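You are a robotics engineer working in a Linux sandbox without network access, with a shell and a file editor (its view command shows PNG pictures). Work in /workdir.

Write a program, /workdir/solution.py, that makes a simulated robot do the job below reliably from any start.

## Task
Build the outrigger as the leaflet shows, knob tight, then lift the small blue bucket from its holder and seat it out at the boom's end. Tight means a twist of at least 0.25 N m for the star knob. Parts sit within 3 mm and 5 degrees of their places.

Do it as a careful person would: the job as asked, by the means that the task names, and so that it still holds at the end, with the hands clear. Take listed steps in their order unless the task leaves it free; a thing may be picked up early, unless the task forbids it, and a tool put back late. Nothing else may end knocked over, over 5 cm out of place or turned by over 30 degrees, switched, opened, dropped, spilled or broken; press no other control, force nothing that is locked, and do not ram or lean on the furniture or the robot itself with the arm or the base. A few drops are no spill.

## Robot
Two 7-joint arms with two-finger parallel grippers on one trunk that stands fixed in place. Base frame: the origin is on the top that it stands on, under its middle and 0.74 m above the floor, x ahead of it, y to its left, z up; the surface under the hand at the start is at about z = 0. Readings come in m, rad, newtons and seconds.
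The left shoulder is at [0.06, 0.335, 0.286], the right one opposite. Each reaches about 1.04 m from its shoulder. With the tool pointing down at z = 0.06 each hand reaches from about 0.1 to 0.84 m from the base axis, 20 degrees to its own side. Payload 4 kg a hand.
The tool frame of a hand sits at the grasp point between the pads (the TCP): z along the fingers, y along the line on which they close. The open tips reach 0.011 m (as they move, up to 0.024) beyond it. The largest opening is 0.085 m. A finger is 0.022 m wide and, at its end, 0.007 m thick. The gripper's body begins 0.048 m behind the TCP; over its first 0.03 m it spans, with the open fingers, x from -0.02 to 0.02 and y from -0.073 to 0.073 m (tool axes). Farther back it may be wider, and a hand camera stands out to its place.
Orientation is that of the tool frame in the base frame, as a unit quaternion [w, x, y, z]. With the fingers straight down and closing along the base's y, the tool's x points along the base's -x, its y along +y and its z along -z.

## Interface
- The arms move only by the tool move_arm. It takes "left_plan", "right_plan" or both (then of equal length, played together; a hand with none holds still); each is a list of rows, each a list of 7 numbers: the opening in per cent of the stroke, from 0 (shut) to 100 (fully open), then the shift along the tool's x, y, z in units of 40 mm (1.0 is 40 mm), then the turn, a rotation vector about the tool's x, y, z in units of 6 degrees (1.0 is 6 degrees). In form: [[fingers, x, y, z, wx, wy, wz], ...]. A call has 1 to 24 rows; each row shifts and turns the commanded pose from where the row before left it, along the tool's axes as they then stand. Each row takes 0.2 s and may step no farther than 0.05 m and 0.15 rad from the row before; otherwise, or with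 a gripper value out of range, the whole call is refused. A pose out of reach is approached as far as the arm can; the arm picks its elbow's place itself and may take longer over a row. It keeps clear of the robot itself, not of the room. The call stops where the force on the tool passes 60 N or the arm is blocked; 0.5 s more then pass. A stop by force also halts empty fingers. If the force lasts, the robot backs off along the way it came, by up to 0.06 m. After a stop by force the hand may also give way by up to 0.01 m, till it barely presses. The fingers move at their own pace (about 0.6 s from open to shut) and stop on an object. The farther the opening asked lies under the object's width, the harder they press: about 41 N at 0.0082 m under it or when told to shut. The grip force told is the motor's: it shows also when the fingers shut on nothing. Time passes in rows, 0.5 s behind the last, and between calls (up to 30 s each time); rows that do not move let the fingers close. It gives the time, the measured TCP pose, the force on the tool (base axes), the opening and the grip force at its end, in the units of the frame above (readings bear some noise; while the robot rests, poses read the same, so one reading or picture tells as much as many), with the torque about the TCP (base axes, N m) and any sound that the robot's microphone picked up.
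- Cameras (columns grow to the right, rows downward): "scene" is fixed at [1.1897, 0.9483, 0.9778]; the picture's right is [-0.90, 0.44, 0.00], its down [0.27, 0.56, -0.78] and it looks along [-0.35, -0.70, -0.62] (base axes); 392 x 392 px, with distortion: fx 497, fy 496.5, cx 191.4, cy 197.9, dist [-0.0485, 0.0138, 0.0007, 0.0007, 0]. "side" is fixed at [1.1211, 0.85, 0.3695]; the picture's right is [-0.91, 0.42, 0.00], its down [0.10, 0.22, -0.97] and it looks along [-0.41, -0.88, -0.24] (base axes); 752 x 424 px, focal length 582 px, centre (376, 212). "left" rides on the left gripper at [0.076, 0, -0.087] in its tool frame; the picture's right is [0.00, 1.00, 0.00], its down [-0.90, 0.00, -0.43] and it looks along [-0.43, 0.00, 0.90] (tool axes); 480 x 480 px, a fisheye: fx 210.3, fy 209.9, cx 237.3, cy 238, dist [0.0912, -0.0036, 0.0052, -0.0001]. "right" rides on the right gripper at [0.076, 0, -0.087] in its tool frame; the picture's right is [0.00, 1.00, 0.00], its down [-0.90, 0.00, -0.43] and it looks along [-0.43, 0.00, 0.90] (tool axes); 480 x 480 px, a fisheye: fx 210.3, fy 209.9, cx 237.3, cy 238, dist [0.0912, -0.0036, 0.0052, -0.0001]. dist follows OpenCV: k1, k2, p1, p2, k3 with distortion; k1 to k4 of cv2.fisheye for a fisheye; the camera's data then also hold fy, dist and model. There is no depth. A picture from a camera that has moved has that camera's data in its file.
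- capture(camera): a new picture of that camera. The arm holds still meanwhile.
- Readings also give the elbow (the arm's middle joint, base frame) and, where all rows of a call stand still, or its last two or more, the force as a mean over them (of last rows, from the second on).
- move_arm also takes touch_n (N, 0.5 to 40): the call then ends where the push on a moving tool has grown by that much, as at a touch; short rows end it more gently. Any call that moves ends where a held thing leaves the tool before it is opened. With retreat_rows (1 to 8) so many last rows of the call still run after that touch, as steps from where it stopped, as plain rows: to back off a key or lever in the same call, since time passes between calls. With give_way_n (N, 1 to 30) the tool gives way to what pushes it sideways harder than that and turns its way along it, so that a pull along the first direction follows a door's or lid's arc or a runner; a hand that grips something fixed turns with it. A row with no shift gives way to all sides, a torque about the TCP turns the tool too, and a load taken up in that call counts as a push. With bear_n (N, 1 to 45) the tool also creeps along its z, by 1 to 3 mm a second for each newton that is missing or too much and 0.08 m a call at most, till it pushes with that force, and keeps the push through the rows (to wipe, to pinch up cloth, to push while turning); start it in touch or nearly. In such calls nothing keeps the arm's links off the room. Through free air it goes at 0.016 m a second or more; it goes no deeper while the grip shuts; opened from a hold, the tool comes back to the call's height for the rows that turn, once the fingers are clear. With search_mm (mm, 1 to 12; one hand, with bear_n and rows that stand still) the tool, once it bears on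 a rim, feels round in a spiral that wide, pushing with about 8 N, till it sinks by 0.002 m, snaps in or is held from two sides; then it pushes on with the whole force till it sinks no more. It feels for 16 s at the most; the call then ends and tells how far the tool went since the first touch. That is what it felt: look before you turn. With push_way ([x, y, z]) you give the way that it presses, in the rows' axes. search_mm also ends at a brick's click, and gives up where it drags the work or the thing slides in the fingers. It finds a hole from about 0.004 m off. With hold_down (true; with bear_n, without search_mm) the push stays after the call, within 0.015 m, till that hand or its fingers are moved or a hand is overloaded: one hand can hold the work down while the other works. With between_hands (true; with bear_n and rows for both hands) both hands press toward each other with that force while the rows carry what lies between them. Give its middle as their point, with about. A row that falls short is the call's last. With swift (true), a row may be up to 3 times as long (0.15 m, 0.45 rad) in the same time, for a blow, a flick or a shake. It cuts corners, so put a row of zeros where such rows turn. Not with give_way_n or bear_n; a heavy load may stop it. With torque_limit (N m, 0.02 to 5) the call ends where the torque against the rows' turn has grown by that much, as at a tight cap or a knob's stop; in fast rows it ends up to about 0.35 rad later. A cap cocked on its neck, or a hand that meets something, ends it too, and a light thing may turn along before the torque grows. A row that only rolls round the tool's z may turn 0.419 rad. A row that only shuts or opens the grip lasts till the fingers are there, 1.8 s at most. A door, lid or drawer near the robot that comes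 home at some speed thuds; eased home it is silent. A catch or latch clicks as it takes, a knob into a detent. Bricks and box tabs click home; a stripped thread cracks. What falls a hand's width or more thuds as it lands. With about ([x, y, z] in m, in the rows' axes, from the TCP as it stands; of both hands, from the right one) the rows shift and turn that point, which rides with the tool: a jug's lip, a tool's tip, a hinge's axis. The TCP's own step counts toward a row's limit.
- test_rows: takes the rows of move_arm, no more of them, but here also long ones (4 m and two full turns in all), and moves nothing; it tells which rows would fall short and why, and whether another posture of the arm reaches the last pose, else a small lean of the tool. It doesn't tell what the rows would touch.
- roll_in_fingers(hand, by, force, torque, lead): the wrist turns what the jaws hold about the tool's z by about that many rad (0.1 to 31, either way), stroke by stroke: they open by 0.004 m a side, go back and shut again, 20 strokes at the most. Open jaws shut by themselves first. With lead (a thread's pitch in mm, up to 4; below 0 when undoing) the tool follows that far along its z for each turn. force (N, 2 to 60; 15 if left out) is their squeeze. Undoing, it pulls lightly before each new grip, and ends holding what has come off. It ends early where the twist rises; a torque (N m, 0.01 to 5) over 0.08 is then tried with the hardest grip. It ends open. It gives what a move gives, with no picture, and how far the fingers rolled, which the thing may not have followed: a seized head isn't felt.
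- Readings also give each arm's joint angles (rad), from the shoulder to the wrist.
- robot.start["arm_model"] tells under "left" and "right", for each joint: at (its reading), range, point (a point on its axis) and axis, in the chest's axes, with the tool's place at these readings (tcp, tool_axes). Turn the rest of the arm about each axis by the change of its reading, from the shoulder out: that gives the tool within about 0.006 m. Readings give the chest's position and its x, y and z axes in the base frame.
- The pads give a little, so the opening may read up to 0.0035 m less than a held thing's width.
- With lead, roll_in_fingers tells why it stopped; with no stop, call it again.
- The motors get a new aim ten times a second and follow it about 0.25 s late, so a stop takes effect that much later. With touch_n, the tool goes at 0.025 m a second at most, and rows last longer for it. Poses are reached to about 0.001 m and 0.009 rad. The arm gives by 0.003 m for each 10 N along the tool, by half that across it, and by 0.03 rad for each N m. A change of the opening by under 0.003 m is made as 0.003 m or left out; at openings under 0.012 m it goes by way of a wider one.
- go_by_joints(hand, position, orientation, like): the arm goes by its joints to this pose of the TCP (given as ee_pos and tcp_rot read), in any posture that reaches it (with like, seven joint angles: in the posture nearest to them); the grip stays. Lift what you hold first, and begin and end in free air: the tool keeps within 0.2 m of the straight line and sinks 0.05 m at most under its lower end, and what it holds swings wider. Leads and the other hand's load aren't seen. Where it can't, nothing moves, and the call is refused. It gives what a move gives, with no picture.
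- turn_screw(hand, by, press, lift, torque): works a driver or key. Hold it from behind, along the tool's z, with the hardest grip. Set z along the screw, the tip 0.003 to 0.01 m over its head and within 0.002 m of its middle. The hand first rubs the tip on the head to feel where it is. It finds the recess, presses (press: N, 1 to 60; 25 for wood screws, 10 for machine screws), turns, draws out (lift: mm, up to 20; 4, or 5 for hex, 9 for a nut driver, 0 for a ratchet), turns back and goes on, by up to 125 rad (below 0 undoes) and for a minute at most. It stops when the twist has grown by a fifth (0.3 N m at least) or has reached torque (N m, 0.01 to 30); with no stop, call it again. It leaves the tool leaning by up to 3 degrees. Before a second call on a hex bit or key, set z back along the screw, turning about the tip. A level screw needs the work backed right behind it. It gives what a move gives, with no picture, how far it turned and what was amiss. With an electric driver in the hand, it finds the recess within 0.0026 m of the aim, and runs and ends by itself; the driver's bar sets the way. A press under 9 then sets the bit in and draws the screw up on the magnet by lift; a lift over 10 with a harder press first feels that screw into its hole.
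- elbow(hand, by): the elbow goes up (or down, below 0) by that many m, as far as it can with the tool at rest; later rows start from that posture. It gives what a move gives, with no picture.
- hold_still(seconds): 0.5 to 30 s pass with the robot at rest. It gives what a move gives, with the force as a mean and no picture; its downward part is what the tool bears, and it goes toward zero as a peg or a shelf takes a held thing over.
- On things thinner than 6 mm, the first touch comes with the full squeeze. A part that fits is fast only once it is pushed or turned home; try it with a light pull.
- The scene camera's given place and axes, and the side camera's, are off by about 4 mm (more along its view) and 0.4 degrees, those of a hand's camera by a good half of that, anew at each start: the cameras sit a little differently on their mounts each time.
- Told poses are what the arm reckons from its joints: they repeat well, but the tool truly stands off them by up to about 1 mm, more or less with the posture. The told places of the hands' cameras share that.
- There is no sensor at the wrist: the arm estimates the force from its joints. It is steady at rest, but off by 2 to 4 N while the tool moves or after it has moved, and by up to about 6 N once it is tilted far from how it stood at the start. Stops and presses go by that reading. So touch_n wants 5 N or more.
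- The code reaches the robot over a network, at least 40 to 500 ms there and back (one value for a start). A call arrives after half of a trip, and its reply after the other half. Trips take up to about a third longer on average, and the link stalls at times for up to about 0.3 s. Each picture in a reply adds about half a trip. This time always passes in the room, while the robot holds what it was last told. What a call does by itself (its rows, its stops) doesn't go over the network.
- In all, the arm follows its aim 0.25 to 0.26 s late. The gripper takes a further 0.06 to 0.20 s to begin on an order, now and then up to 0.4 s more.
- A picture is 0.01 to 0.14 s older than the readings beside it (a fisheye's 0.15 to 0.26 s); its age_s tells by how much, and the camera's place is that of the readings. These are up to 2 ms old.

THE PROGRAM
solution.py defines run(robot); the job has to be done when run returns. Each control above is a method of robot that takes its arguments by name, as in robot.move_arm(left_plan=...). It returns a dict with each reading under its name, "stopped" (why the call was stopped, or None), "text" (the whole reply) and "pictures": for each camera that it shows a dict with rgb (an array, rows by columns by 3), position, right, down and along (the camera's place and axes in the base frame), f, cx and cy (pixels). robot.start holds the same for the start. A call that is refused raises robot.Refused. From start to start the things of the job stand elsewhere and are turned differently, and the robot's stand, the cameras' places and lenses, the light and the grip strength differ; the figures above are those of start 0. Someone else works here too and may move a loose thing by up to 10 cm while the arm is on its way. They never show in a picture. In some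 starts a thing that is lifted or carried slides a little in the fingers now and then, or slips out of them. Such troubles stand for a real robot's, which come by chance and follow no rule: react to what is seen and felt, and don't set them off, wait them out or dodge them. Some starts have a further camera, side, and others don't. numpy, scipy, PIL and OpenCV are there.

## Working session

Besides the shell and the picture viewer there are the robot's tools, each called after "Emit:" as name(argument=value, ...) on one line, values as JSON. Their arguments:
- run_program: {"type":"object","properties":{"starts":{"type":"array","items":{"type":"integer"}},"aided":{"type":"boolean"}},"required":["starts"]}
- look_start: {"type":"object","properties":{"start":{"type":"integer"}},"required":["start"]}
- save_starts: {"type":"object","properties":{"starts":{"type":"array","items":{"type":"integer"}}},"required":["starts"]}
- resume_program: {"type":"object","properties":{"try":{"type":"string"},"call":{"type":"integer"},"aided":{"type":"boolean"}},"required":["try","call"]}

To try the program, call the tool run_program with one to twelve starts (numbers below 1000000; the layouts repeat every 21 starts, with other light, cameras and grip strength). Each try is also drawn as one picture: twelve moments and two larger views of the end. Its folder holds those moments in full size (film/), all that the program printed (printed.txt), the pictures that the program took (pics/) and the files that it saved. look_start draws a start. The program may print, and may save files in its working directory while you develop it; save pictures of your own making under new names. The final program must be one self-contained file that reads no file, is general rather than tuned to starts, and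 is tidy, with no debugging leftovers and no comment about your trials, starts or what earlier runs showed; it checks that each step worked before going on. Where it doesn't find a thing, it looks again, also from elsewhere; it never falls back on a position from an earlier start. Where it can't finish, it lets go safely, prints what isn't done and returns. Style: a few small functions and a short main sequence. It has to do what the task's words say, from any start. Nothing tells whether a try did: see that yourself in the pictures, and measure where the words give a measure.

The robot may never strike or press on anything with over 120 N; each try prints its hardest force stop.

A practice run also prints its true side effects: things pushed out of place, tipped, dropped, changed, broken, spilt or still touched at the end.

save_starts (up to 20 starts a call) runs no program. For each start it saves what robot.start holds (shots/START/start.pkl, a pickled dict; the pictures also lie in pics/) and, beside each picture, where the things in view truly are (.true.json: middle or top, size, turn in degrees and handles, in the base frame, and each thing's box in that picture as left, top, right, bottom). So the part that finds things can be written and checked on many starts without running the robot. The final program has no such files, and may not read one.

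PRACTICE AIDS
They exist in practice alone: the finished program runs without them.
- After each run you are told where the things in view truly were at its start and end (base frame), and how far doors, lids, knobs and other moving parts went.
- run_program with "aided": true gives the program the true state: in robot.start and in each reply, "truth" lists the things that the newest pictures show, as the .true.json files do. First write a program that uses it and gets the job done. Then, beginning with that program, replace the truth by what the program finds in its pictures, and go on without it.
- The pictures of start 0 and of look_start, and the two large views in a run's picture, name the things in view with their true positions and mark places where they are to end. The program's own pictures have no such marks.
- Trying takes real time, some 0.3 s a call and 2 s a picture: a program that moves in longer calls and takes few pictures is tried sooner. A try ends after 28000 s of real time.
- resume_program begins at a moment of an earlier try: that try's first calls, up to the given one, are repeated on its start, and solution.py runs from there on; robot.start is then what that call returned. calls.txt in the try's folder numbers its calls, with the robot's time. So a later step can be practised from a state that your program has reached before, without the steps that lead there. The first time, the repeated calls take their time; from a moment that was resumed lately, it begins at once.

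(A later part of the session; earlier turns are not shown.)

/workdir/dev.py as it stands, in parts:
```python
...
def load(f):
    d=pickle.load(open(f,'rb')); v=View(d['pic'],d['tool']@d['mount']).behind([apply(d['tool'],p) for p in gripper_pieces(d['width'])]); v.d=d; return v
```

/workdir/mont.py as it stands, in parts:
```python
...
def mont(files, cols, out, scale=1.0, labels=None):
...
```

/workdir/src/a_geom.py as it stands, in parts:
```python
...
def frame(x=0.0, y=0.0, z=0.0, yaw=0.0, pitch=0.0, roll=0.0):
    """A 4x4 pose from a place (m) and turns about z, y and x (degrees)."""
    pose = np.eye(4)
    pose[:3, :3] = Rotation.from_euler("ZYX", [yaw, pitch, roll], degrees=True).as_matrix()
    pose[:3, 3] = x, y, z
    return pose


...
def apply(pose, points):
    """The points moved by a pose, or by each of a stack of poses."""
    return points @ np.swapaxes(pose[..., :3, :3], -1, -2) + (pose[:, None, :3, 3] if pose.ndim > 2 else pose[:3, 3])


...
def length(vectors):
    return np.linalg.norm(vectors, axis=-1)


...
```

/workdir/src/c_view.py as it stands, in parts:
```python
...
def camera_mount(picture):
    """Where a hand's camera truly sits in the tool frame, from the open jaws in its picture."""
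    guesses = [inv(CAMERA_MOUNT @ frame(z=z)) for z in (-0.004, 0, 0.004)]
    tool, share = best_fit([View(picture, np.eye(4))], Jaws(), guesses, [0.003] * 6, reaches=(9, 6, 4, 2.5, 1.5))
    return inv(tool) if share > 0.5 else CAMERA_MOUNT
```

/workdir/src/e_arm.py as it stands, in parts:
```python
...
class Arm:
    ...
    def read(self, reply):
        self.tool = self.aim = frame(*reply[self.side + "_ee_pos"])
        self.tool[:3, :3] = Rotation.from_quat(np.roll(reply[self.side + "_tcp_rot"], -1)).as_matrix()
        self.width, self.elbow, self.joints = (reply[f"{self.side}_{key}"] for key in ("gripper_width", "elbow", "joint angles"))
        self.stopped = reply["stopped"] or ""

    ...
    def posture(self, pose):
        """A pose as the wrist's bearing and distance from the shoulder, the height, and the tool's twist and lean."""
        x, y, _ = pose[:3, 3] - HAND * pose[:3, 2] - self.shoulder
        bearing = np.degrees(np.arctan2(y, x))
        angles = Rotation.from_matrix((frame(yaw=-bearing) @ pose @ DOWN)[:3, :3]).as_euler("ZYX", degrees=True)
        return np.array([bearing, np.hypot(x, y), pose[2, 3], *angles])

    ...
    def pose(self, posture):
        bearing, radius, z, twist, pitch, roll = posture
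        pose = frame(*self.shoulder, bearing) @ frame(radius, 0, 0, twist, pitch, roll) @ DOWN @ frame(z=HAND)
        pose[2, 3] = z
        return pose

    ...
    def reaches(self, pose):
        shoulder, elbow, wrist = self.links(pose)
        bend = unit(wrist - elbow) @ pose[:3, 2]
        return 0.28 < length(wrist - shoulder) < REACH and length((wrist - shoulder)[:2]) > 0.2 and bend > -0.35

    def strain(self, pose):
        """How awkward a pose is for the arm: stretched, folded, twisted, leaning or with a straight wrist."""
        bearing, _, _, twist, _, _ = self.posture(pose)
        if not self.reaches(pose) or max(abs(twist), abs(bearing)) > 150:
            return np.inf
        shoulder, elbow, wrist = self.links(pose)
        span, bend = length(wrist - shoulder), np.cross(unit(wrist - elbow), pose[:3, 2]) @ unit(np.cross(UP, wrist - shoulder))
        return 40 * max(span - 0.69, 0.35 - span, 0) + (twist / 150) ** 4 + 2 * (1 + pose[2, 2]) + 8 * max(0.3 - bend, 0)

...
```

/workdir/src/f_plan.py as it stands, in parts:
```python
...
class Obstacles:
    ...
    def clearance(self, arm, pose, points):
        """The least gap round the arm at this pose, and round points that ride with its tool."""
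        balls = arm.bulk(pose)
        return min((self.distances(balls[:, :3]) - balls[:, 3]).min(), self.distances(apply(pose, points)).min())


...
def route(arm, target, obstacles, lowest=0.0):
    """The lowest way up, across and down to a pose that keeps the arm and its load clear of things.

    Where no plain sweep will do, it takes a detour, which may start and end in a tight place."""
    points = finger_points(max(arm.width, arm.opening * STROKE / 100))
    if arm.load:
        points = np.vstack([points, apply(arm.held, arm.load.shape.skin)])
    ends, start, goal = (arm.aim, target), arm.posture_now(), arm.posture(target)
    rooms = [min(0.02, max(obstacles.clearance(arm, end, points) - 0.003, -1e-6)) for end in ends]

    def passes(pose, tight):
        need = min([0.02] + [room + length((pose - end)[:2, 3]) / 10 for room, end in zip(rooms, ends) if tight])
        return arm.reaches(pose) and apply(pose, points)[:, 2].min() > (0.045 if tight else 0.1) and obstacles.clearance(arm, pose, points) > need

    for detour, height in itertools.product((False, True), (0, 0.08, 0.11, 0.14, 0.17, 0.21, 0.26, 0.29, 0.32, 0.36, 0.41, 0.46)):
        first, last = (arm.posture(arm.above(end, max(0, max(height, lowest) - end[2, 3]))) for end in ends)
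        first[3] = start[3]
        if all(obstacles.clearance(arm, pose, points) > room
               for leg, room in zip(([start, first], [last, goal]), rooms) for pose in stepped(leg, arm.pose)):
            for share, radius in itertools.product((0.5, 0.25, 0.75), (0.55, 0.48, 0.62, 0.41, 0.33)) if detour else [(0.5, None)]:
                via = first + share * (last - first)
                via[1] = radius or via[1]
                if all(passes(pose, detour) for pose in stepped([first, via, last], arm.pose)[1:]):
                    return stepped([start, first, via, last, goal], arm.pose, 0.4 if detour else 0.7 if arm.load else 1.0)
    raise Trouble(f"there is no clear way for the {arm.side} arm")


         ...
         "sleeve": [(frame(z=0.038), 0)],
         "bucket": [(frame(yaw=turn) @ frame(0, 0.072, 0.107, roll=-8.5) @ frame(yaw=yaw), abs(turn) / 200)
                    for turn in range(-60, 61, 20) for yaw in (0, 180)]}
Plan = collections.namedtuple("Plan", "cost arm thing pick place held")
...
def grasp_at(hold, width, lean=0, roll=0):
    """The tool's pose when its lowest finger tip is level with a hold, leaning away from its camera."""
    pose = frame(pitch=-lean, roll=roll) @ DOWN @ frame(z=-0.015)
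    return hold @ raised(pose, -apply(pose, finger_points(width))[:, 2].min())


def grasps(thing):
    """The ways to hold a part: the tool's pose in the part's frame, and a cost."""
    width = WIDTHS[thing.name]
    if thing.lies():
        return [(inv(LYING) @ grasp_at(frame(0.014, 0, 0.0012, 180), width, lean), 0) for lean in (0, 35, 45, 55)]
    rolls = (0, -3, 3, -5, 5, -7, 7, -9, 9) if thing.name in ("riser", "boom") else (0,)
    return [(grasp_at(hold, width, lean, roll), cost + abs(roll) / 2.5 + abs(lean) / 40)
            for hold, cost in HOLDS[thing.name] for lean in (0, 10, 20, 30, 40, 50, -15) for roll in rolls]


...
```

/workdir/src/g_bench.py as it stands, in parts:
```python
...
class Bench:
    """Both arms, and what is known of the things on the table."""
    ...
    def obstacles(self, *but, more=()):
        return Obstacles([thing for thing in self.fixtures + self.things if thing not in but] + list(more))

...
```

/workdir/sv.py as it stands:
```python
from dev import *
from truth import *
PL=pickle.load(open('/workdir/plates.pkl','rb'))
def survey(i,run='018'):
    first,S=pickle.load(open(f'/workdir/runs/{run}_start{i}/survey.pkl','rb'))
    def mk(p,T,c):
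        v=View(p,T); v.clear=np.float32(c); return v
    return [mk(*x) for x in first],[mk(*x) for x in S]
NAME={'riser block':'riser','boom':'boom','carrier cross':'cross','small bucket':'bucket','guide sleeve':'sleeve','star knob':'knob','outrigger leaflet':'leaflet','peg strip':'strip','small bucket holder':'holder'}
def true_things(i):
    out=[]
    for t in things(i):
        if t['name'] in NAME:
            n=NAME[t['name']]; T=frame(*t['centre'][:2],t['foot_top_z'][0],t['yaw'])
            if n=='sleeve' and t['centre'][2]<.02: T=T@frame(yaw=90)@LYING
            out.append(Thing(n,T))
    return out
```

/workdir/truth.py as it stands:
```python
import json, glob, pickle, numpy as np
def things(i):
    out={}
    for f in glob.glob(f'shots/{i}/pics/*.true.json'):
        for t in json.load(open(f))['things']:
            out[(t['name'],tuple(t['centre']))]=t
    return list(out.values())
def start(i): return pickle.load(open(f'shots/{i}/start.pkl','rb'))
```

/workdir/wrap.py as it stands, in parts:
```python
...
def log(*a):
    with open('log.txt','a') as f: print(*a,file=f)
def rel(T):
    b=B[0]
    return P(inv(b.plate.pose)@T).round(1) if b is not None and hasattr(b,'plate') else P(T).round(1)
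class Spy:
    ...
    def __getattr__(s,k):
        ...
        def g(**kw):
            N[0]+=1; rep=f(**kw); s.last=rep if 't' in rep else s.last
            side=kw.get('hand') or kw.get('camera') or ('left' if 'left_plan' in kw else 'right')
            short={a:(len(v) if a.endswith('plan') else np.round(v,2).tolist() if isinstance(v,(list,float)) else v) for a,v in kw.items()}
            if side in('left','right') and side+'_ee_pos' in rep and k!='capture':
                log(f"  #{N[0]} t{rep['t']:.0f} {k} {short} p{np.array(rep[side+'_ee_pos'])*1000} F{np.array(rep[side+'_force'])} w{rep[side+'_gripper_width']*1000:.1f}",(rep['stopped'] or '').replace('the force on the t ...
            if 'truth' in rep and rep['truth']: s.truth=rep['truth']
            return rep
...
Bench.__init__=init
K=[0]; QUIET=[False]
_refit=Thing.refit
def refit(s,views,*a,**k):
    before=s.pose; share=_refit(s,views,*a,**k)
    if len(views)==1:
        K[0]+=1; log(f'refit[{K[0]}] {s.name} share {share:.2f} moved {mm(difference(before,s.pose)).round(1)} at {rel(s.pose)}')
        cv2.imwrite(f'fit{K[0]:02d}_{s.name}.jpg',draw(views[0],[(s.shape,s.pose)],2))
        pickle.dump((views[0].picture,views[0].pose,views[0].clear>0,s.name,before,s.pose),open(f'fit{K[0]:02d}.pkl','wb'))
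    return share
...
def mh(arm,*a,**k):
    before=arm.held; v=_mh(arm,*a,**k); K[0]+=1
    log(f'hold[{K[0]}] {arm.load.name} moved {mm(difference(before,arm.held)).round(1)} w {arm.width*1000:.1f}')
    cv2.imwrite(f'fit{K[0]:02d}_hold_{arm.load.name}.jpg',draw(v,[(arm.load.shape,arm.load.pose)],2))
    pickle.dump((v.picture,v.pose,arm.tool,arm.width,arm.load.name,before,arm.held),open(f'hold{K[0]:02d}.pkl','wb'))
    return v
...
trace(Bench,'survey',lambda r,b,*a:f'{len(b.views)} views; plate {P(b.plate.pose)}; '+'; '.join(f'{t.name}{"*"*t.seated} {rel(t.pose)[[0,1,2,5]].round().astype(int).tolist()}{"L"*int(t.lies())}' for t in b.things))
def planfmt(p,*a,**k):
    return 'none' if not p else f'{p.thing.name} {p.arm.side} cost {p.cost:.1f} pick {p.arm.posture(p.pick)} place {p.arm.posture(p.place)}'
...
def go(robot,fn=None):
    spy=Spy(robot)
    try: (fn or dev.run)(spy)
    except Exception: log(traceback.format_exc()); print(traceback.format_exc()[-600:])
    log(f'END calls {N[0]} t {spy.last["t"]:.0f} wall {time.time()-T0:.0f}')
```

```bash
cd /workdir; cat > ed.py <<'E'
def sub(f,a,b):
    f='/workdir/src/'+f; s=open(f).read(); assert s.count(a)==1,(f,s.count(a),a); open(f,'w').write(s.replace(a,b))
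E
python3 - <<'E'
from ed import sub
sub('f_plan.py','pose = frame(pitch=-lean, roll=roll) @ DOWN @ frame(z=-0.015)','pose = frame(roll=roll) @ frame(pitch=-lean) @ DOWN @ frame(z=-0.015)')
sub('f_plan.py','''        return [(inv(LYING) @ grasp_at(frame(0.014, 0, 0.0012, 180), width, lean), 0) for lean in (0, 35, 45, 55)]
''','''        return [(inv(LYING) @ grasp_at(frame(x, 0, 0.0012, 180), width, lean, roll), 40 * (0.014 - x) + abs(roll) / 12)
                for x in (0.014, 0, -0.014) for lean in (0, 15, 35, 45, 55) for roll in (0, -12, 12)]
''')
sub('f_plan.py','''abs(turn) / 200)
                    for turn in range(-60, 61, 20) for yaw in (0, 180)]}''','''abs(turn) / 150)
                    for turn in (-60, -40, -20, 0, 20, 40, 60, 160, 180, -160) for yaw in (0, 180)]}''')
sub('f_plan.py','''    rooms = [min(0.02, max(obstacles.clearance(arm, end, points) - 0.003, -1e-6)) for end in ends]

    def passes(pose, tight):
        need = min([0.02] + [room + length((pose - end)[:2, 3]) / 10 for room, end in zip(rooms, ends) if tight])
''','''    spare = [max(obstacles.clearance(arm, end, points) - 0.003, -1e-6) for end in ends]

    def passes(pose, tight):
        need = min([0.02] + [room + length((pose - end)[:2, 3]) / 10 for room, end in zip(rooms, ends) if tight])
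''')
sub('f_plan.py','''        first[3] = start[3]
''','''        first[3], rooms = start[3], np.minimum(spare, 0.003 if detour else 0.02)
''')
sub('e_arm.py','''        return 40 * max(span - 0.69, 0.35 - span, 0) + (twist / 150) ** 4''','''        crowding = 0.24 - length((wrist - shoulder * (1, -1, 1))[:2])
        return 40 * max(span - 0.69, 0.35 - span, crowding, 0) + (twist / 150) ** 4''')
sub('e_arm.py','stretched, folded, twisted, leaning or with a straight wrist."""','stretched, folded, near the other arm, twisted, leaning or with a straight wrist."""')
sub('e_arm.py','''        bearing, _, _, twist, _, _ = self.posture(pose)
        if not self.reaches(pose) or max(abs(twist), abs(bearing)) > 150:
            return np.inf
''','''        if pose[2, 2] > -0.3 or not self.reaches(pose):
            return np.inf
        bearing, _, _, twist, _, _ = self.posture(pose)
        if max(abs(twist), abs(bearing)) > 150:
            return np.inf
''')
E
cat > all21.sh <<'E'
(python3 t21.py 0 1 2 3 4 5 6 7 8 9 10 > v/o1.txt 2>&1 &  python3 t21.py 11 12 13 14 15 16 17 18 19 20 > v/o2.txt 2>&1; wait); cat v/o1.txt v/o2.txt
E
bash all21.sh
```

```text
0 rise:r c1.2 | boom:r c1.8 t15 | knob:r c0.3 t10 | cros:l c0.0 | slee:l c0.0 | slee:l c0.3 t10 | slee:l c1.1 t20 | slee:r c1.4 t30 | buck:r c0.3 (6s, 1335 rows)
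1 slee>TABLE:r c0.1 | rise:r c0.1 | boom:l c0.2 | knob:r c0.7 t20 | cros:r c0.0 | slee:r c0.0 | slee:r c0.0 | slee:l c0.0 | slee:r c1.8 t30 | buck:r c0.3 (26s, 1718 rows)
2 rise:l c0.0 | slee>TABLE:l c0.0 | boom:l c0.2 | knob:l c4.2 t50 | cros:r c0.1 | slee:r c0.0 | slee:l c0.0 | slee:l c0.0 | slee:l c0.7 t15 | buck:r c0.2 (14s, 1628 rows)
3 rise:r c0.1 | boom:r c6.3 t12 r7 | knob:r c0.6 t10 | slee>TABLE:l c0.0 | cros:l c0.0 | slee:l c0.0 | slee:l c0.0 | slee:l c0.3 t10 | slee:r c0.3 t10 | buck:r c0.3 (7s, 1478 rows)
4 rise:l c0.0 | boom:r c1.0 t15 | knob:r c0.0 | cros:r c0.2 | slee:r c0.0 | slee:r c0.0 | slee:l c0.0 | slee:l c0.0 | buck:r c0.2 (13s, 1576 rows)
5 rise:l c0.1 | boom:r c0.7 | knob:r c0.5 t15 | cros:l c0.0 | slee:r c0.0 | slee:r c0.0 | slee:r c0.0 | slee:l c1.5 t30 | buck:r c1.2 (22s, 1428 rows)
6 rise:r c0.4 t10 | boom:r c5.5 r9 | knob:r c0.7 t20 | slee>TABLE:l c0.0 | cros:l c0.0 | slee:l c0.0 | slee:l c0.0 | slee:l c0.3 t10 | slee:l c5.2 t37 r12 | buck:r c0.3 (11s, 1536 rows)
7 rise:r c0.1 | slee>TABLE:l c0.0 | boom:r c4.5 t16 r5 | knob:r c2.0 | slee>TABLE:l c0.0 | cros:l c0.0 | slee:l c0.0 | slee:r c0.0 | slee:l c0.3 t10 | slee:r c2.6 t10 | buck:r c0.3 (10s, 1643 rows)
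8 slee>TABLE:r c0.2 | rise:r c0.1 | boom:r c0.4 | knob:r c0.0 | cros:r c0.0 | slee:r c0.0 | slee:r c0.0 | slee:r c0.4 t10 | slee:r c0.7 t10 | buck:r c0.3 (7s, 1367 rows)
9 slee>TABLE:r c0.0 | rise:l c0.0 | slee>TABLE:l c0.0 | boom:l c0.2 | knob:r c0.4 t10 | cros:r c0.0 | slee:r c0.0 | slee:l c0.0 | slee:r c0.0 | slee:l c0.0 | buck:r c0.2 (23s, 1803 rows)
10 rise:l c1.2 t15 | boom:r c1.2 t15 | knob:l c1.4 t30 | slee>TABLE:r c0.7 | cros:r c0.2 | slee:r c0.0 | slee:r c0.0 | slee:r c0.1 | slee:l c0.3 t10 | buck:r c2.8 (10s, 1604 rows)
11 rise:l c0.0 | slee>TABLE:r c0.0 | boom:l c0.2 | knob:r c1.3 t20 | cros:r c0.3 t10 | slee:r c0.0 | slee:r c0.0 | slee:r c0.0 | slee:r c0.5 t10 | buck:r c0.2 (14s, 1615 rows)
12 rise:l c0.0 | cros>TABLE:r c0.0 | boom:r c0.5 | knob:r c0.3 t10 | cros:r c0.0 | slee:r c0.0 | slee:r c0.0 | slee:r c0.0 | slee:l c1.0 t15 | buck:r c0.2 (17s, 1716 rows)
13 rise:r c1.3 | boom:r c6.9 t17 r9 | knob:r c0.0 | slee>TABLE:l c0.0 | cros:l c0.0 | slee:r c0.0 | slee:r c0.3 t10 | slee:l c0.0 | slee:r c0.6 t10 | buck:r c0.1 (7s, 1488 rows)
14 rise:l c0.0 | boom:l c1.5 t10 | knob:r c0.7 t20 | cros:r c0.0 | slee:r c0.0 | slee:l c0.0 | slee:r c0.3 | slee:r c0.3 t10 | buck:r c0.2 (13s, 1484 rows)
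15 rise:l c0.2 | boom:r c0.8 | knob:l c0.0 | cros:r c0.9 t20 | slee:r c0.0 | slee:r c0.0 | slee:r c0.0 | slee:r c0.0 | buck:l c1.2 (9s, 1481 rows)
16 slee>TABLE:r c0.0 | rise:l c0.0 | cros>TABLE:r c0.1 | slee>TABLE:r c0.0 | boom:l c0.2 | knob:l c0.7 t20 | cros:r c0.0 | slee:r c0.0 | slee:r c0.0 | slee:l c0.0 | slee:l c0.0 | buck:r c0.2 (21s, 1969 rows)
17 rise:r c0.1 | cros>TABLE:l c0.0 | boom:r c4.5 t17 r7 | knob:r c0.3 t10 | cros:l c0.0 | slee:r c0.3 t10 | slee:r c0.3 t10 | slee:l c0.0 | slee:r c1.3 t30 | buck:r c0.4 (9s, 1523 rows)
18 slee>TABLE:r c0.1 | rise:r c0.2 | slee>TABLE:l c0.0 | boom:r c6.9 t17 r9 | knob:r c0.3 t10 | cros:l c0.0 | slee:r c0.1 | slee:l c0.3 t10 | slee:l c0.3 t10 | slee:l c0.7 t20 | buck:r c0.4 (8s, 1590 rows)
19 rise:l c0.0 | boom:l c0.2 | knob:r c0.3 t10 | cros:r c0.0 | slee:r c0.3 t10 | slee:l c0.5 t15 | slee:r c1.0 | slee:r c2.0 t30 | buck:r c0.3 (16s, 1547 rows)
20 rise:r c0.1 | boom:r c7.5 t13 r9 | knob:r c0.3 t10 | slee>TABLE:l c0.0 | cros:l c0.0 | slee:r c0.3 t10 | slee:l c0.3 t10 | slee:l c0.3 t10 | slee:r c0.7 | buck:r c0.4 (13s, 1505 rows)
```

```bash
cd /workdir; python3 - <<'E'
from ed import sub
sub('e_arm.py','crowding = 0.24 -','crowding = 0.21 -')
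s=open('wrap.py').read()
s=s.replace('''K=[0]; QUIET=[False]''','''K=[0]; QUIET=[False]; SPY=[None]
TN={'riser':('riser block',.016),'boom':('boom',.0125),'cross':('carrier cross',.024),'bucket':('small bucket',.068),'sleeve':('guide sleeve',.029),'knob':('star knob',.009)}
def terr(thing,axes=None):
    tr=getattr(SPY[0],'truth',None)
    if not tr or thing.name not in TN: return ''
    n,h=TN[thing.name]; c=apply(thing.pose,np.array([0,0,h])); ts=[np.array(t['centre']) for t in tr if t['name']==n]
    if not ts: return ''
    e=c-min(ts,key=lambda t:length(t-c))
    return f' ERR {((e if axes is None else e@axes[:3,:3])*1000).round(1)}'
''')
s=s.replace("at {rel(s.pose)}')\n","at {rel(s.pose)}'+terr(s,B[0].plate.pose if hasattr(B[0],'plate') else None))\n")
s=s.replace("w {arm.width*1000:.1f}')\n","w {arm.width*1000:.1f}'+terr(arm.load,B[0].plate.pose))\n")
s=s.replace("spy=Spy(robot)","spy=SPY[0]=Spy(robot)")
s=s.replace("w{rep[side+'_gripper_width']*1000:.1f}\"","w{rep[side+'_gripper_width']*1000:.1f}\"+(f\" q{np.array(rep[side+'_joint angles']).round(1)}\" if k in('go_by_joints','elbow') or rep['stopped'] and 'touch_n' not in kw and 'bear_n' not in kw else '')")
open('wrap.py','w').write(s)
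E
cat solution.py; cat > brief.sh <<'E'
#!/bin/bash
# brief.sh RUN : one block per start
for d in $(ls -d runs/$1_start* | sort -V); do echo "== $d: $(grep -c search_mm $d/log.txt) searches; $(grep -c go_by_joints $d/log.txt) flips; $(tail -1 $d/log.txt)"; grep -E "TROUBLE|Error" $d/log.txt | cut -c1-160; done
E
```

```text
import sys; sys.path.insert(0,'/workdir')
import wrap
def run(robot): wrap.go(robot)
```

Emit:
run_program(starts=[1,2,3,5,6,8], aided=true)

```text
start 1: the program ran to its end; ended at 698 s after 197 calls; force stops 0; side effects: none; picture: runs/026_start1/film.png
truly, at the start (base frame, m): riser block middle [0.632, -0.059, 0.016], turned 128.0 degrees; boom middle [0.661, 0.068, 0.013], turned 133.0 degrees; carrier cross middle [0.284, 0.168, 0.024], turned -170.0 degrees; small bucket middle [0.652, -0.339, 0.082], turned 98.0 degrees; guide sleeve middle [0.415, -0.09, 0.029], turned -68.0 degrees; guide sleeve middle [0.49, -0.075, 0.041], turned 132.0 degrees; guide sleeve middle [0.106, 0.236, 0.029], turned -6.0 degrees; guide sleeve middle [0.532, 0.261, 0.029], turned 147.0 degrees; star knob middle [0.821, -0.14, 0.009], turned -116.0 degrees; outrigger leaflet middle [0.295, -0.201, 0.133], turned 136.0 degrees; peg strip middle [0.368, 0.311, 0.013], turned 135.0 degrees; small bucket handle middle [0.705, -0.331, 0.109], turned to -25.0 degrees (shut -25.0, open 205.0); small bucket holder middle [0.652, -0.339, 0.03], turned 98.0 degrees
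truly, at the end (base frame, m): riser block middle [0.513, -0.081, 0.028], turned 135.0 degrees; boom middle [0.464, -0.031, 0.056], turned 135.0 degrees; carrier cross middle [0.368, 0.064, 0.08], turned 135.0 degrees; small bucket middle [0.369, 0.064, 0.138], turned 132.0 degrees; guide sleeve middle [0.421, 0.117, 0.099], turned -53.0 degrees; guide sleeve middle [0.421, 0.012, 0.099], turned 67.0 degrees; guide sleeve middle [0.316, 0.012, 0.099], turned -171.0 degrees; guide sleeve middle [0.316, 0.117, 0.099], turned 121.0 degrees; star knob middle [0.544, -0.113, 0.065], turned -149.0 degrees; small bucket handle middle [0.41, 0.101, 0.165], turned to -25.0 degrees (shut -25.0, open 205.0); outrigger leaflet middle [0.295, -0.201, 0.133], turned 136.0 degrees; peg strip middle [0.368, 0.311, 0.013], turned 135.0 degrees
truly, parts that move: small bucket handle turns from -25 (shut) to 205 (open) degrees: -25 at the start, -25 to -25 on the way, -25 at the end; light switch rocker turns from -7 (shut) to 7 (open) degrees: 7 at the start, 7 to 7 on the way, 7 at the end
The outrigger is built, the knob is tight and the bucket is seated.

start 2: the program ran to its end; ended at 888 s after 266 calls; force stops 0; side effects: none; picture: runs/026_start2/film.png
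truly, at the start (base frame, m): riser block middle [0.527, 0.1, 0.016], turned 137.0 degrees; boom middle [0.632, 0.121, 0.013], turned 134.0 degrees; carrier cross middle [0.173, 0.174, 0.024], turned 124.0 degrees; small bucket middle [0.734, -0.201, 0.082], turned 132.0 degrees; guide sleeve middle [0.307, 0.373, 0.039], turned -77.0 degrees; guide sleeve middle [0.467, 0.251, 0.029], turned -11.0 degrees; guide sleeve middle [0.424, 0.05, 0.029], turned -127.0 degrees; guide sleeve middle [0.27, 0.085, 0.029], turned -41.0 degrees; star knob middle [0.833, -0.105, 0.009], turned -83.0 degrees; outrigger leaflet middle [0.331, -0.302, 0.133], turned 120.0 degrees; peg strip middle [0.344, 0.336, 0.013], turned 125.0 degrees; small bucket handle middle [0.774, -0.165, 0.109], turned to -25.0 degrees (shut -25.0, open 205.0); small bucket holder middle [0.734, -0.201, 0.03], turned 132.0 degrees
truly, at the end (base frame, m): riser block middle [0.513, -0.082, 0.028], turned 135.0 degrees; boom middle [0.463, -0.031, 0.056], turned 135.0 degrees; carrier cross middle [0.368, 0.064, 0.08], turned 45.0 degrees; small bucket middle [0.369, 0.066, 0.138], turned 130.0 degrees; guide sleeve middle [0.316, 0.011, 0.099], turned -141.0 degrees; guide sleeve middle [0.316, 0.116, 0.099], turned -36.0 degrees; guide sleeve middle [0.42, 0.012, 0.099], turned -94.0 degrees; guide sleeve middle [0.42, 0.117, 0.099], turned -46.0 degrees; star knob middle [0.544, -0.113, 0.065], turned -31.0 degrees; small bucket handle middle [0.41, 0.101, 0.165], turned to -25.0 degrees (shut -25.0, open 205.0); outrigger leaflet middle [0.331, -0.302, 0.133], turned 120.0 degrees; peg strip middle [0.344, 0.336, 0.013], turned 125.0 degrees
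truly, parts that move: small bucket handle turns from -25 (shut) to 205 (open) degrees: -25 at the start, -25 to -25 on the way, -25 at the end
Looking again: there is no way to bring the sleeve to its seat.
Looking again: there is no way to bring the sleeve to its seat.
Looking again: there is no way to bring the sleeve to its seat.
Looking again: there is no way to bring the sleeve to its seat.
The outrigger is built, the knob is tight and the bucket is seated.

start 3: the program ran to its end; ended at 626 s after 201 calls; force stops 0; side effects: none; picture: runs/026_start3/film.png
truly, at the start (base frame, m): riser block middle [0.697, -0.186, 0.016], turned 89.0 degrees; boom middle [0.805, -0.271, 0.013], turned -90.0 degrees; carrier cross middle [0.53, 0.248, 0.024], turned 109.0 degrees; small bucket middle [0.557, -0.474, 0.082], turned 87.0 degrees; guide sleeve middle [0.753, -0.27, 0.029], turned 175.0 degrees; guide sleeve middle [0.763, 0.174, 0.039], turned -42.0 degrees; guide sleeve middle [0.705, 0.296, 0.029], turned -45.0 degrees; guide sleeve middle [0.603, 0.081, 0.029], turned -117.0 degrees; star knob middle [0.787, -0.514, 0.009], turned 133.0 degrees; outrigger leaflet middle [0.34, -0.253, 0.133], turned 88.0 degrees; calculator middle [0.31, 0.35, 0.01], turned 104.0 degrees; small bucket handle middle [0.611, -0.477, 0.109], turned to -25.0 degrees (shut -25.0, open 205.0); peg strip middle [0.773, 0.102, 0.013], turned 115.0 degrees; small bucket holder middle [0.557, -0.474, 0.03], turned 87.0 degrees
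truly, at the end (base frame, m): riser block middle [0.605, -0.221, 0.028], turned 91.0 degrees; boom middle [0.605, -0.15, 0.056], turned 90.0 degrees; carrier cross middle [0.605, -0.016, 0.08], turned 90.0 degrees; small bucket middle [0.606, -0.015, 0.138], turned 89.0 degrees; guide sleeve middle [0.532, -0.016, 0.099], turned -152.0 degrees; guide sleeve middle [0.606, -0.09, 0.099], turned -74.0 degrees; guide sleeve middle [0.605, 0.058, 0.099], turned -74.0 degrees; guide sleeve middle [0.68, -0.015, 0.099], turned -67.0 degrees; star knob middle [0.605, -0.265, 0.065], turned 134.0 degrees; small bucket handle middle [0.66, -0.016, 0.165], turned to -25.0 degrees (shut -25.0, open 205.0); calculator middle [0.31, 0.35, 0.01], turned 104.0 degrees; peg strip middle [0.773, 0.102, 0.013], turned 115.0 degrees; outrigger leaflet middle [0.34, -0.253, 0.133], turned 88.0 degrees
truly, parts that move: small bucket handle turns from -25 (shut) to 205 (open) degrees: -25 at the start, -25 to -25 on the way, -25 at the end; light switch rocker turns from -7 (shut) to 7 (open) degrees: 7 at the start, 7 to 7 on the way, 7 at the end
Looking again: the sleeve is not where it was.
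The outrigger is built, the knob is tight and the bucket is seated.

start 5: the program ran to its end; ended at 671 s after 180 calls; force stops 0; side effects: none; picture: runs/026_start5/film.png
truly, at the start (base frame, m): riser block middle [0.485, -0.046, 0.016], turned 93.0 degrees; boom middle [0.501, -0.333, 0.013], turned 48.0 degrees; carrier cross middle [0.672, 0.118, 0.024], turned 125.0 degrees; small bucket middle [0.217, -0.436, 0.082], turned 31.0 degrees; guide sleeve middle [0.436, -0.231, 0.029], turned 49.0 degrees; guide sleeve middle [0.866, 0.047, 0.029], turned 149.0 degrees; guide sleeve middle [0.622, -0.3, 0.029], turned -180.0 degrees; guide sleeve middle [0.522, -0.207, 0.029], turned 27.0 degrees; star knob middle [0.371, -0.493, 0.009], turned -27.0 degrees; small bucket handle middle [0.245, -0.482, 0.109], turned to -25.0 degrees (shut -25.0, open 205.0); small bucket holder middle [0.217, -0.436, 0.03], turned 31.0 degrees; outrigger leaflet middle [0.236, -0.009, 0.133], turned 46.0 degrees
truly, at the end (base frame, m): riser block middle [0.343, -0.23, 0.028], turned 44.0 degrees; boom middle [0.393, -0.181, 0.056], turned 44.0 degrees; carrier cross middle [0.49, -0.087, 0.08], turned 134.0 degrees; small bucket middle [0.489, -0.086, 0.138], turned 35.0 degrees; guide sleeve middle [0.543, -0.035, 0.099], turned 73.0 degrees; guide sleeve middle [0.541, -0.141, 0.099], turned 124.0 degrees; guide sleeve middle [0.436, -0.138, 0.099], turned -156.0 degrees; guide sleeve middle [0.439, -0.034, 0.099], turned 50.0 degrees; star knob middle [0.311, -0.262, 0.065], turned -21.0 degrees; small bucket handle middle [0.521, -0.131, 0.165], turned to -25.0 degrees (shut -25.0, open 205.0); peg strip middle [0.735, -0.085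, 0.013], turned 45.0 degrees; outrigger leaflet middle [0.236, -0.009, 0.133], turned 46.0 degrees; calculator middle [0.537, 0.382, 0.01], turned 59.0 degrees
truly, parts that move: small bucket handle turns from -25 (shut) to 205 (open) degrees: -25 at the start, -25 to -25 on the way, -25 at the end; light switch rocker turns from -7 (shut) to 7 (open) degrees: 7 at the start, 7 to 7 on the way, 7 at the end
The outrigger is built, the knob is tight and the bucket is seated.

start 6: the program ran to its end; ended at 470 s after 197 calls; force stops 0; side effects: none; picture: runs/026_start6/film.png
truly, at the start (base frame, m): riser block middle [0.732, -0.142, 0.016], turned 71.0 degrees; boom middle [0.817, -0.232, 0.013], turned 91.0 degrees; carrier cross middle [0.601, 0.186, 0.024], turned 51.0 degrees; small bucket middle [0.677, -0.428, 0.082], turned 92.0 degrees; guide sleeve middle [0.676, -0.262, 0.008], turned 63.0 degrees; guide sleeve middle [0.548, -0.037, 0.029], turned -43.0 degrees; guide sleeve middle [0.762, 0.26, 0.039], turned -37.0 degrees; guide sleeve middle [0.727, 0.349, 0.029], turned 134.0 degrees; star knob middle [0.834, -0.527, 0.009], turned 153.0 degrees; outrigger leaflet middle [0.408, -0.222, 0.133], turned 89.0 degrees; small bucket handle middle [0.732, -0.426, 0.109], turned to -25.0 degrees (shut -25.0, open 205.0); calculator middle [0.31, 0.35, 0.01], turned 104.0 degrees; small bucket holder middle [0.677, -0.428, 0.03], turned 92.0 degrees; peg strip middle [0.771, 0.167, 0.013], turned 84.0 degrees
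truly, at the end (base frame, m): riser block middle [0.605, -0.219, 0.028], turned 90.0 degrees; boom middle [0.606, -0.151, 0.057], turned 90.0 degrees; carrier cross middle [0.601, 0.186, 0.024], turned 51.0 degrees; small bucket middle [0.677, -0.428, 0.082], turned 92.0 degrees; guide sleeve middle [0.676, -0.262, 0.008], turned 63.0 degrees; guide sleeve middle [0.548, -0.037, 0.029], turned -43.0 degrees; guide sleeve middle [0.762, 0.26, 0.039], turned -37.0 degrees; guide sleeve middle [0.727, 0.349, 0.029], turned 134.0 degrees; star knob middle [0.741, -0.386, 0.158], turned 154.0 degrees; outrigger leaflet middle [0.408, -0.222, 0.133], turned 89.0 degrees; peg strip middle [0.771, 0.167, 0.013], turned 84.0 degrees; small bucket handle middle [0.732, -0.426, 0.109], turned to -25.0 degrees (shut -25.0, open 205.0); small bucket holder middle [0.677, -0.428, 0.03], turned 92.0 degrees; calculator middle [0.31, 0.35, 0.01], turned 104.0 degrees
truly, parts that move: small bucket handle turns from -25 (shut) to 205 (open) degrees: -25 at the start, -25 to -25 on the way, -25 at the end; light switch rocker turns from -7 (shut) to 7 (open) degrees: 7 at the start, 7 to 7 on the way, 7 at the end
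Looking again: the held thing left the tool.
Looking again: no knob was found.
Looking again: no knob was found.
Looking again: no knob was found.
Looking again: no knob was found.
Stopped: no knob was found. Not done: knob, cross, sleeve, sleeve, sleeve, sleeve, bucket.

start 8: the program ran to its end; ended at 625 s after 176 calls; force stops 0; side effects: none; picture: runs/026_start8/film.png
truly, at the start (base frame, m): riser block middle [0.415, -0.557, 0.016], turned 104.0 degrees; boom middle [0.386, -0.791, 0.013], turned 42.0 degrees; carrier cross middle [0.545, -0.412, 0.024], turned -44.0 degrees; small bucket middle [0.036, -0.793, 0.082], turned 30.0 degrees; guide sleeve middle [0.292, -0.641, 0.041], turned 92.0 degrees; guide sleeve middle [0.754, -0.406, 0.029], turned 135.0 degrees; guide sleeve middle [0.645, -0.32, 0.029], turned -129.0 degrees; guide sleeve middle [0.798, -0.458, 0.029], turned 68.0 degrees; star knob middle [0.239, -0.802, 0.009], turned -37.0 degrees; small bucket handle middle [0.063, -0.84, 0.109], turned to -25.0 degrees (shut -25.0, open 205.0); small bucket holder middle [0.036, -0.793, 0.03], turned 30.0 degrees; calculator middle [0.467, -0.042, 0.01], turned 59.0 degrees; outrigger leaflet middle [0.179, -0.456, 0.133], turned 43.0 degrees
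truly, at the end (base frame, m): riser block middle [0.273, -0.654, 0.028], turned 45.0 degrees; boom middle [0.322, -0.605, 0.056], turned 45.0 degrees; carrier cross middle [0.417, -0.509, 0.08], turned -45.0 degrees; small bucket middle [0.417, -0.509, 0.138], turned 41.0 degrees; guide sleeve middle [0.365, -0.457, 0.099], turned -122.0 degrees; guide sleeve middle [0.365, -0.562, 0.099], turned 109.0 degrees; guide sleeve middle [0.469, -0.457, 0.099], turned -156.0 degrees; guide sleeve middle [0.469, -0.562, 0.099], turned 47.0 degrees; star knob middle [0.241, -0.686, 0.065], turned -59.0 degrees; small bucket handle middle [0.453, -0.55, 0.165], turned to -25.0 degrees (shut -25.0, open 205.0); outrigger leaflet middle [0.179, -0.456, 0.133], turned 43.0 degrees; calculator middle [0.467, -0.042, 0.01], turned 59.0 degrees; peg strip middle [0.665, -0.509, 0.013], turned 45.0 degrees; tray middle [-0.007, 0.191, 0.013], turned -135.0 degrees
truly, parts that move: small bucket handle turns from -25 (shut) to 205 (open) degrees: -25 at the start, -25 to -25 on the way, -25 at the end; light switch rocker turns from -7 (shut) to 7 (open) degrees: 7 at the start, 7 to 7 on the way, 7 at the end
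The outrigger is built, the knob is tight and the bucket is seated.
```

```bash
cd /workdir; ./brief.sh 026
```

```text
== runs/026_start1: 1 searches; 0 flips; END calls 197 t 697 wall 556
== runs/026_start2: 2 searches; 0 flips; END calls 266 t 888 wall 739
fit_part TROUBLE there is no way to bring the sleeve to its seat
fit_part TROUBLE there is no way to bring the sleeve to its seat
fit_part TROUBLE there is no way to bring the sleeve to its seat
fit_part TROUBLE there is no way to bring the sleeve to its seat
== runs/026_start3: 1 searches; 1 flips; END calls 201 t 626 wall 483
fit_part TROUBLE the sleeve is not where it was
== runs/026_start5: 5 searches; 0 flips; END calls 180 t 671 wall 578
== runs/026_start6: 0 searches; 0 flips; END calls 197 t 470 wall 411
fit_part TROUBLE the held thing left the tool
fit_part TROUBLE no knob was found
fit_part TROUBLE no knob was found
fit_part TROUBLE no knob was found
fit_part TROUBLE no knob was found
fit_part TROUBLE no knob was found
== runs/026_start8: 0 searches; 0 flips; END calls 176 t 624 wall 463
```

```bash
cd /workdir; grep -B14 -A3 -m1 "left the tool" runs/026_start6/log.txt | cut -c1-220; echo; grep -B3 -A12 -m1 "TROUBLE" runs/026_start2/log.txt | cut -c1-200; grep ^survey runs/026_start2/log.txt | sed 's/.*plate\*//' | cut -c1-520; ls runs/026_start6/film runs/026_start6/pics | head -60
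```

```text
  #43 t102 move_arm {'right_plan': 4} p[ 603.2 -151.4   71.8] F[ 2.6  0.7 -0.4] w52.0  
  #44 t104 move_arm {'right_plan': 7} p[ 603.7 -151.3   96.7] F[ 1.4 -0.8 -0.7] w52.0  
  #45 t106 move_arm {'right_plan': 8} p[ 603.8 -151.   126.9] F[ 2.4 -0.5  0.3] w52.0  
refit[10] boom share 0.88 moved [ 0.1 -0.8 -0.   0.  -0.  -0. ] at [69.9 -0.5 44.  -0.  -0.  -0.2] ERR [ 1.1  0.1 -0.7]
fit_part === boom DONE [69.9 -0.5 44.  -0.  -0.  -0.2] [26.9s]
plan_step knob right cost 0.7 pick [-14.59   0.69   0.03   2.27 -20.     0.  ] place [  6.01   0.44   0.09   4.03 -20.    -0.  ] [0.3s]
  #47 t110 move_arm {'right_plan': 13} p[ 738.  -424.3  210. ] F[ 1.8 -1.3  0.6] w58.0  
  #48 t113 move_arm {'right_plan': 12} p[ 829.9 -525.    79.5] F[ 2.3 -1.  -2.2] w58.0  
refit[11] knob share 0.98 moved [ 0.2  0.3  0.   0.   0.  -3.6] at [-306.9 -228.3    0.1    0.    -0.   -56. ] ERR [0.5 0.1 0. ]
  #50 t115 move_arm {'right_plan': 7} p[ 828.7 -525.1   53.9] F[ 2.7  1.1 -1.2] w58.0  
  #51 t117 move_arm {'right_plan': 7, 'touch_n': 10} p[ 828.9 -524.9   29.1] F[ 1.5 -1.4  0. ] w58.0  
  #52 t119 move_arm {'right_plan': 4} p[ 829.  -524.9   29.2] F[ 1.4 -1.5  0.1] w39.3  
  #53 t121 move_arm {'right_plan': 7} p[ 828.8 -525.    49.2] F[ 1.  -0.1 -1.5] w39.3  
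hold[12] knob moved [ 0.1 -0.   1.   0.7  0.6 -0. ] w 39.3 ERR [0.4 0.  1.1]
  #55 t125 move_arm {'right_plan': 15} p[ 735.1 -385.5  210.5] F[ 3.2  0.8 -1.2] w0.0 q[-0.1  0.7  0.1  1.2 -0.1  0.9  0.1] stopped in row 15 (right hand): the held thing left the tool 
fit_part TROUBLE the held thing left the tool
  #56 t127 move_arm {'right_plan': 4} p[ 735.2 -385.5  210.4] F[ 3.3  0.9 -1.1] w58.5  
  #57 t129 move_arm {'right_plan': 7} p[ 734.8 -385.2  236. ] F[ 2.3 -0.1 -0.7] w58.5  

fit_part === sleeve DONE [ 278.1    2.1   70.     0.    -0.  -158.9] [27.5s]
plan_step none [0.3s]
set_aside sleeve False [1.8s]
fit_part TROUBLE there is no way to bring the sleeve to its seat
  #164 t577 move_arm {'left_plan': 7} p[314.3 115.1 199.9] F[1.7 0.8 1.4] w34.6  
  #165 t580 move_arm {'left_plan': 13} p[406.9 238.  339.7] F[-0.1 -0.3  0.2] w34.6  
  #166 t583 move_arm {'right_plan': 11} p[ 656.7 -195.3  320.7] F[0.2 1.1 0.9] w33.4  
  #168 t587 move_arm {'right_plan': 12} p[497.7 -20.9 318.9] F[-0.2 -0.1  0.2] w33.4  
  #170 t590 move_arm {'left_plan': 14} p[372.  509.2 341.3] F[ 2.4  0.  -0.7] w34.6  
  #171 t593 move_arm {'right_plan': 12} p[320.4 100.5 321. ] F[0.8 0.2 0.3] w33.4  
  #173 t597 move_arm {'left_plan': 15} p[ 28.  802.4 366.4] F[-0.4  2.  -0.7] w34.6  
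  #174 t601 move_arm {'left_plan': 15} p[-328.5  719.4  381. ] F[ 0.7 -0.2 -1.2] w34.6  
  #175 t604 move_arm {'right_plan': 11} p[159.7 189.8 319.6] F[-0.2  1.   0.9] w33.4  
  #177 t617 move_arm {'right_plan': 14} p[ 446.9 -126.9  330.1] F[0.2 0.3 1. ] w33.4  
  #178 t620 move_arm {'right_plan': 13} p[ 408.1 -422.4  340.9] F[ 1.  -1.2  1.1] w33.4  
  #179 t625 move_arm {'left_plan': 18} p[217.6 807.7 361.5] F[ 0.3  1.  -0.6] w34.6  
 [0, 0, 0, 0]; leaflet [-27, 286, 0, -15]; bucket [-241, -71, 14, -1]; holder [-241, -71, 0, -1]; strip [414, -175, 0, -10]; cross [421, 60, 0, -101]; knob [-244, -209, 0, -97]; boom [58, -226, 0, -1]; riser [118, -137, 0, 2]; sleeve [156, -29, 0, -135]; sleeve [267, -202, 0, -135]; sleeve [289, 54, 0, -135]; sleeve [-351, -260, 8, -69]L [63.4s]
 [0, 0, 0, 0]; cross* [205, 0, 56, 180]; knob* [-46, 1, 56, -18]; boom* [70, 0, 44, 0]; riser* [-2, 2, 12, 0]; sleeve* [131, -1, 70, -120]; sleeve* [278, 2, 70, -159]; sleeve* [207, -74, 70, -140]; leaflet [-27, 287, 0, -15]; bucket [-242, -71, 14, 3]; holder [-242, -71, 0, 3]; strip [414, -175, 0, -10]; sleeve [-352, -261, 8, -68]L [49.4s]
 [0, 0, 0, 0]; cross* [205, 0, 56, 180]; knob* [-46, 1, 56, -18]; boom* [70, 0, 44, 0]; riser* [-2, 2, 12, 0]; sleeve* [131, -1, 70, -120]; sleeve* [278, 2, 70, -159]; sleeve* [207, -74, 70, -140]; leaflet [-27, 287, 0, -15]; bucket [-242, -71, 14, -1]; holder [-242, -71, 0, -1]; strip [414, -174, 0, -10]; sleeve [-351, -261, 8, -69]L [47.9s]
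 [0, 0, 0, 0]; cross* [205, 0, 56, 180]; knob* [-46, 1, 56, -18]; boom* [70, 0, 44, 0]; riser* [-2, 2, 12, 0]; sleeve* [131, -1, 70, -120]; sleeve* [278, 2, 70, -159]; sleeve* [207, -74, 70, -140]; leaflet [-28, 287, 0, -15]; bucket [-242, -71, 14, 3]; holder [-242, -71, 0, 3]; strip [414, -174, 0, -10]; sleeve [-352, -260, 8, -69]L [53.3s]
 [0, 0, 0, 0]; cross* [205, 0, 56, 180]; knob* [-46, 1, 56, -18]; boom* [70, 0, 44, 0]; riser* [-2, 2, 12, 0]; sleeve* [131, -1, 70, -120]; sleeve* [278, 2, 70, -159]; sleeve* [207, -74, 70, -140]; leaflet [-27, 287, 0, -15]; bucket [-241, -72, 14, 1]; holder [-241, -72, 0, 1]; strip [413, -175, 0, -10]; sleeve [465, -176, 10, -135] [48.9s]
runs/026_start6/film:
00_0s.png
01_27s.png
02_53s.png
03_75s.png
04_100s.png
05_125s.png
06_157s.png
07_207s.png
08_263s.png
09_332s.png
10_395s.png
11_470s.png

runs/026_start6/pics:
000_left.json
000_left.png
000_right.json
000_right.png
000_scene.json
000_scene.png
000_side.json
000_side.png
004_right.json
004_right.png
007_right.json
007_right.png
011_left.json
011_left.png
013_left.json
013_left.png
017_left.json
017_left.png
021_right.json
021_right.png
028_right.json
028_right.png
032_right.json
032_right.png
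040_right.json
040_right.png
044_right.json
044_right.png
051_right.json
051_right.png
054_right.json
054_right.png
062_right.json
062_right.png
066_right.json
066_right.png
072_right.json
072_right.png
080_right.json
080_right.png
082_right.json
082_right.png
084_left.json
084_left.png
087_left.json
```

```bash
cd /workdir; python3 - <<'E'
s=open('wrap.py').read()
s=s.replace("def planfmt(","""_so=Bench.sort_out; SN=[0]
def so(b,views):
    SN[0]+=1; pickle.dump((b.plate.pose,[(t.name,t.pose,t.seated) for t in b.things],[(v.picture,v.pose,v.clear>0) for v in views]),open(f'survey{SN[0]:02d}.pkl','wb'))
    return _so(b,views)
Bench.sort_out=so
def planfmt(""")
open('wrap.py','w').write(s)
E
cat > t23.py <<'E'
from sv import *
def run_views(d,nums):
    st=None; out=[]
    def pic(f):
        j=json.load(open(f[:-4]+'.json')); j={k:(np.array(v) if isinstance(v,list) else v) for k,v in j.items()}; j['rgb']=cv2.imread(f)[...,::-1].copy(); return j
    for f in nums:
        side=f.split('_')[1]; p0=pic(f'{d}/pics/000_{side}.png'); p=pic(f'{d}/pics/{f}.png'); m=camera_mount(p0)
        out.append((p,m))
    return out
if __name__=='__main__':
    d='runs/026_start2'; print(sorted(os.listdir(d+'/pics'))[:30:2]); print(open(d+'/pics/000_left.json').read())
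    fs=sorted(glob.glob(d+'/pics/0[0-2]*.png')); fs=[f for f in fs if '000_' not in f][:5]
    mont(fs,3,'v/a.png',1.0,[f[-13:] for f in fs])
E
python3 t23.py
```

```text
['000_left.json', '000_right.json', '000_scene.json', '000_side.json', '004_right.json', '007_right.json', '009_right.json', '015_right.json', '024_left.json', '027_left.json', '033_left.json', '036_left.json', '045_left.json', '049_right.json', '055_right.json']
{"position": [0.4603, 0.3722, 0.3719], "right": [0.002, 1.0, -0.0013], "down": [0.9019, -0.0013, 0.432], "along": [0.432, -0.002, -0.9019], "f": 210.3, "cx": 237.3, "cy": 238.0, "fy": 209.9, "dist": [0.0912, -0.0036, 0.0052, -0.0001], "model": "fisheye", "age_s": 0.197}
```

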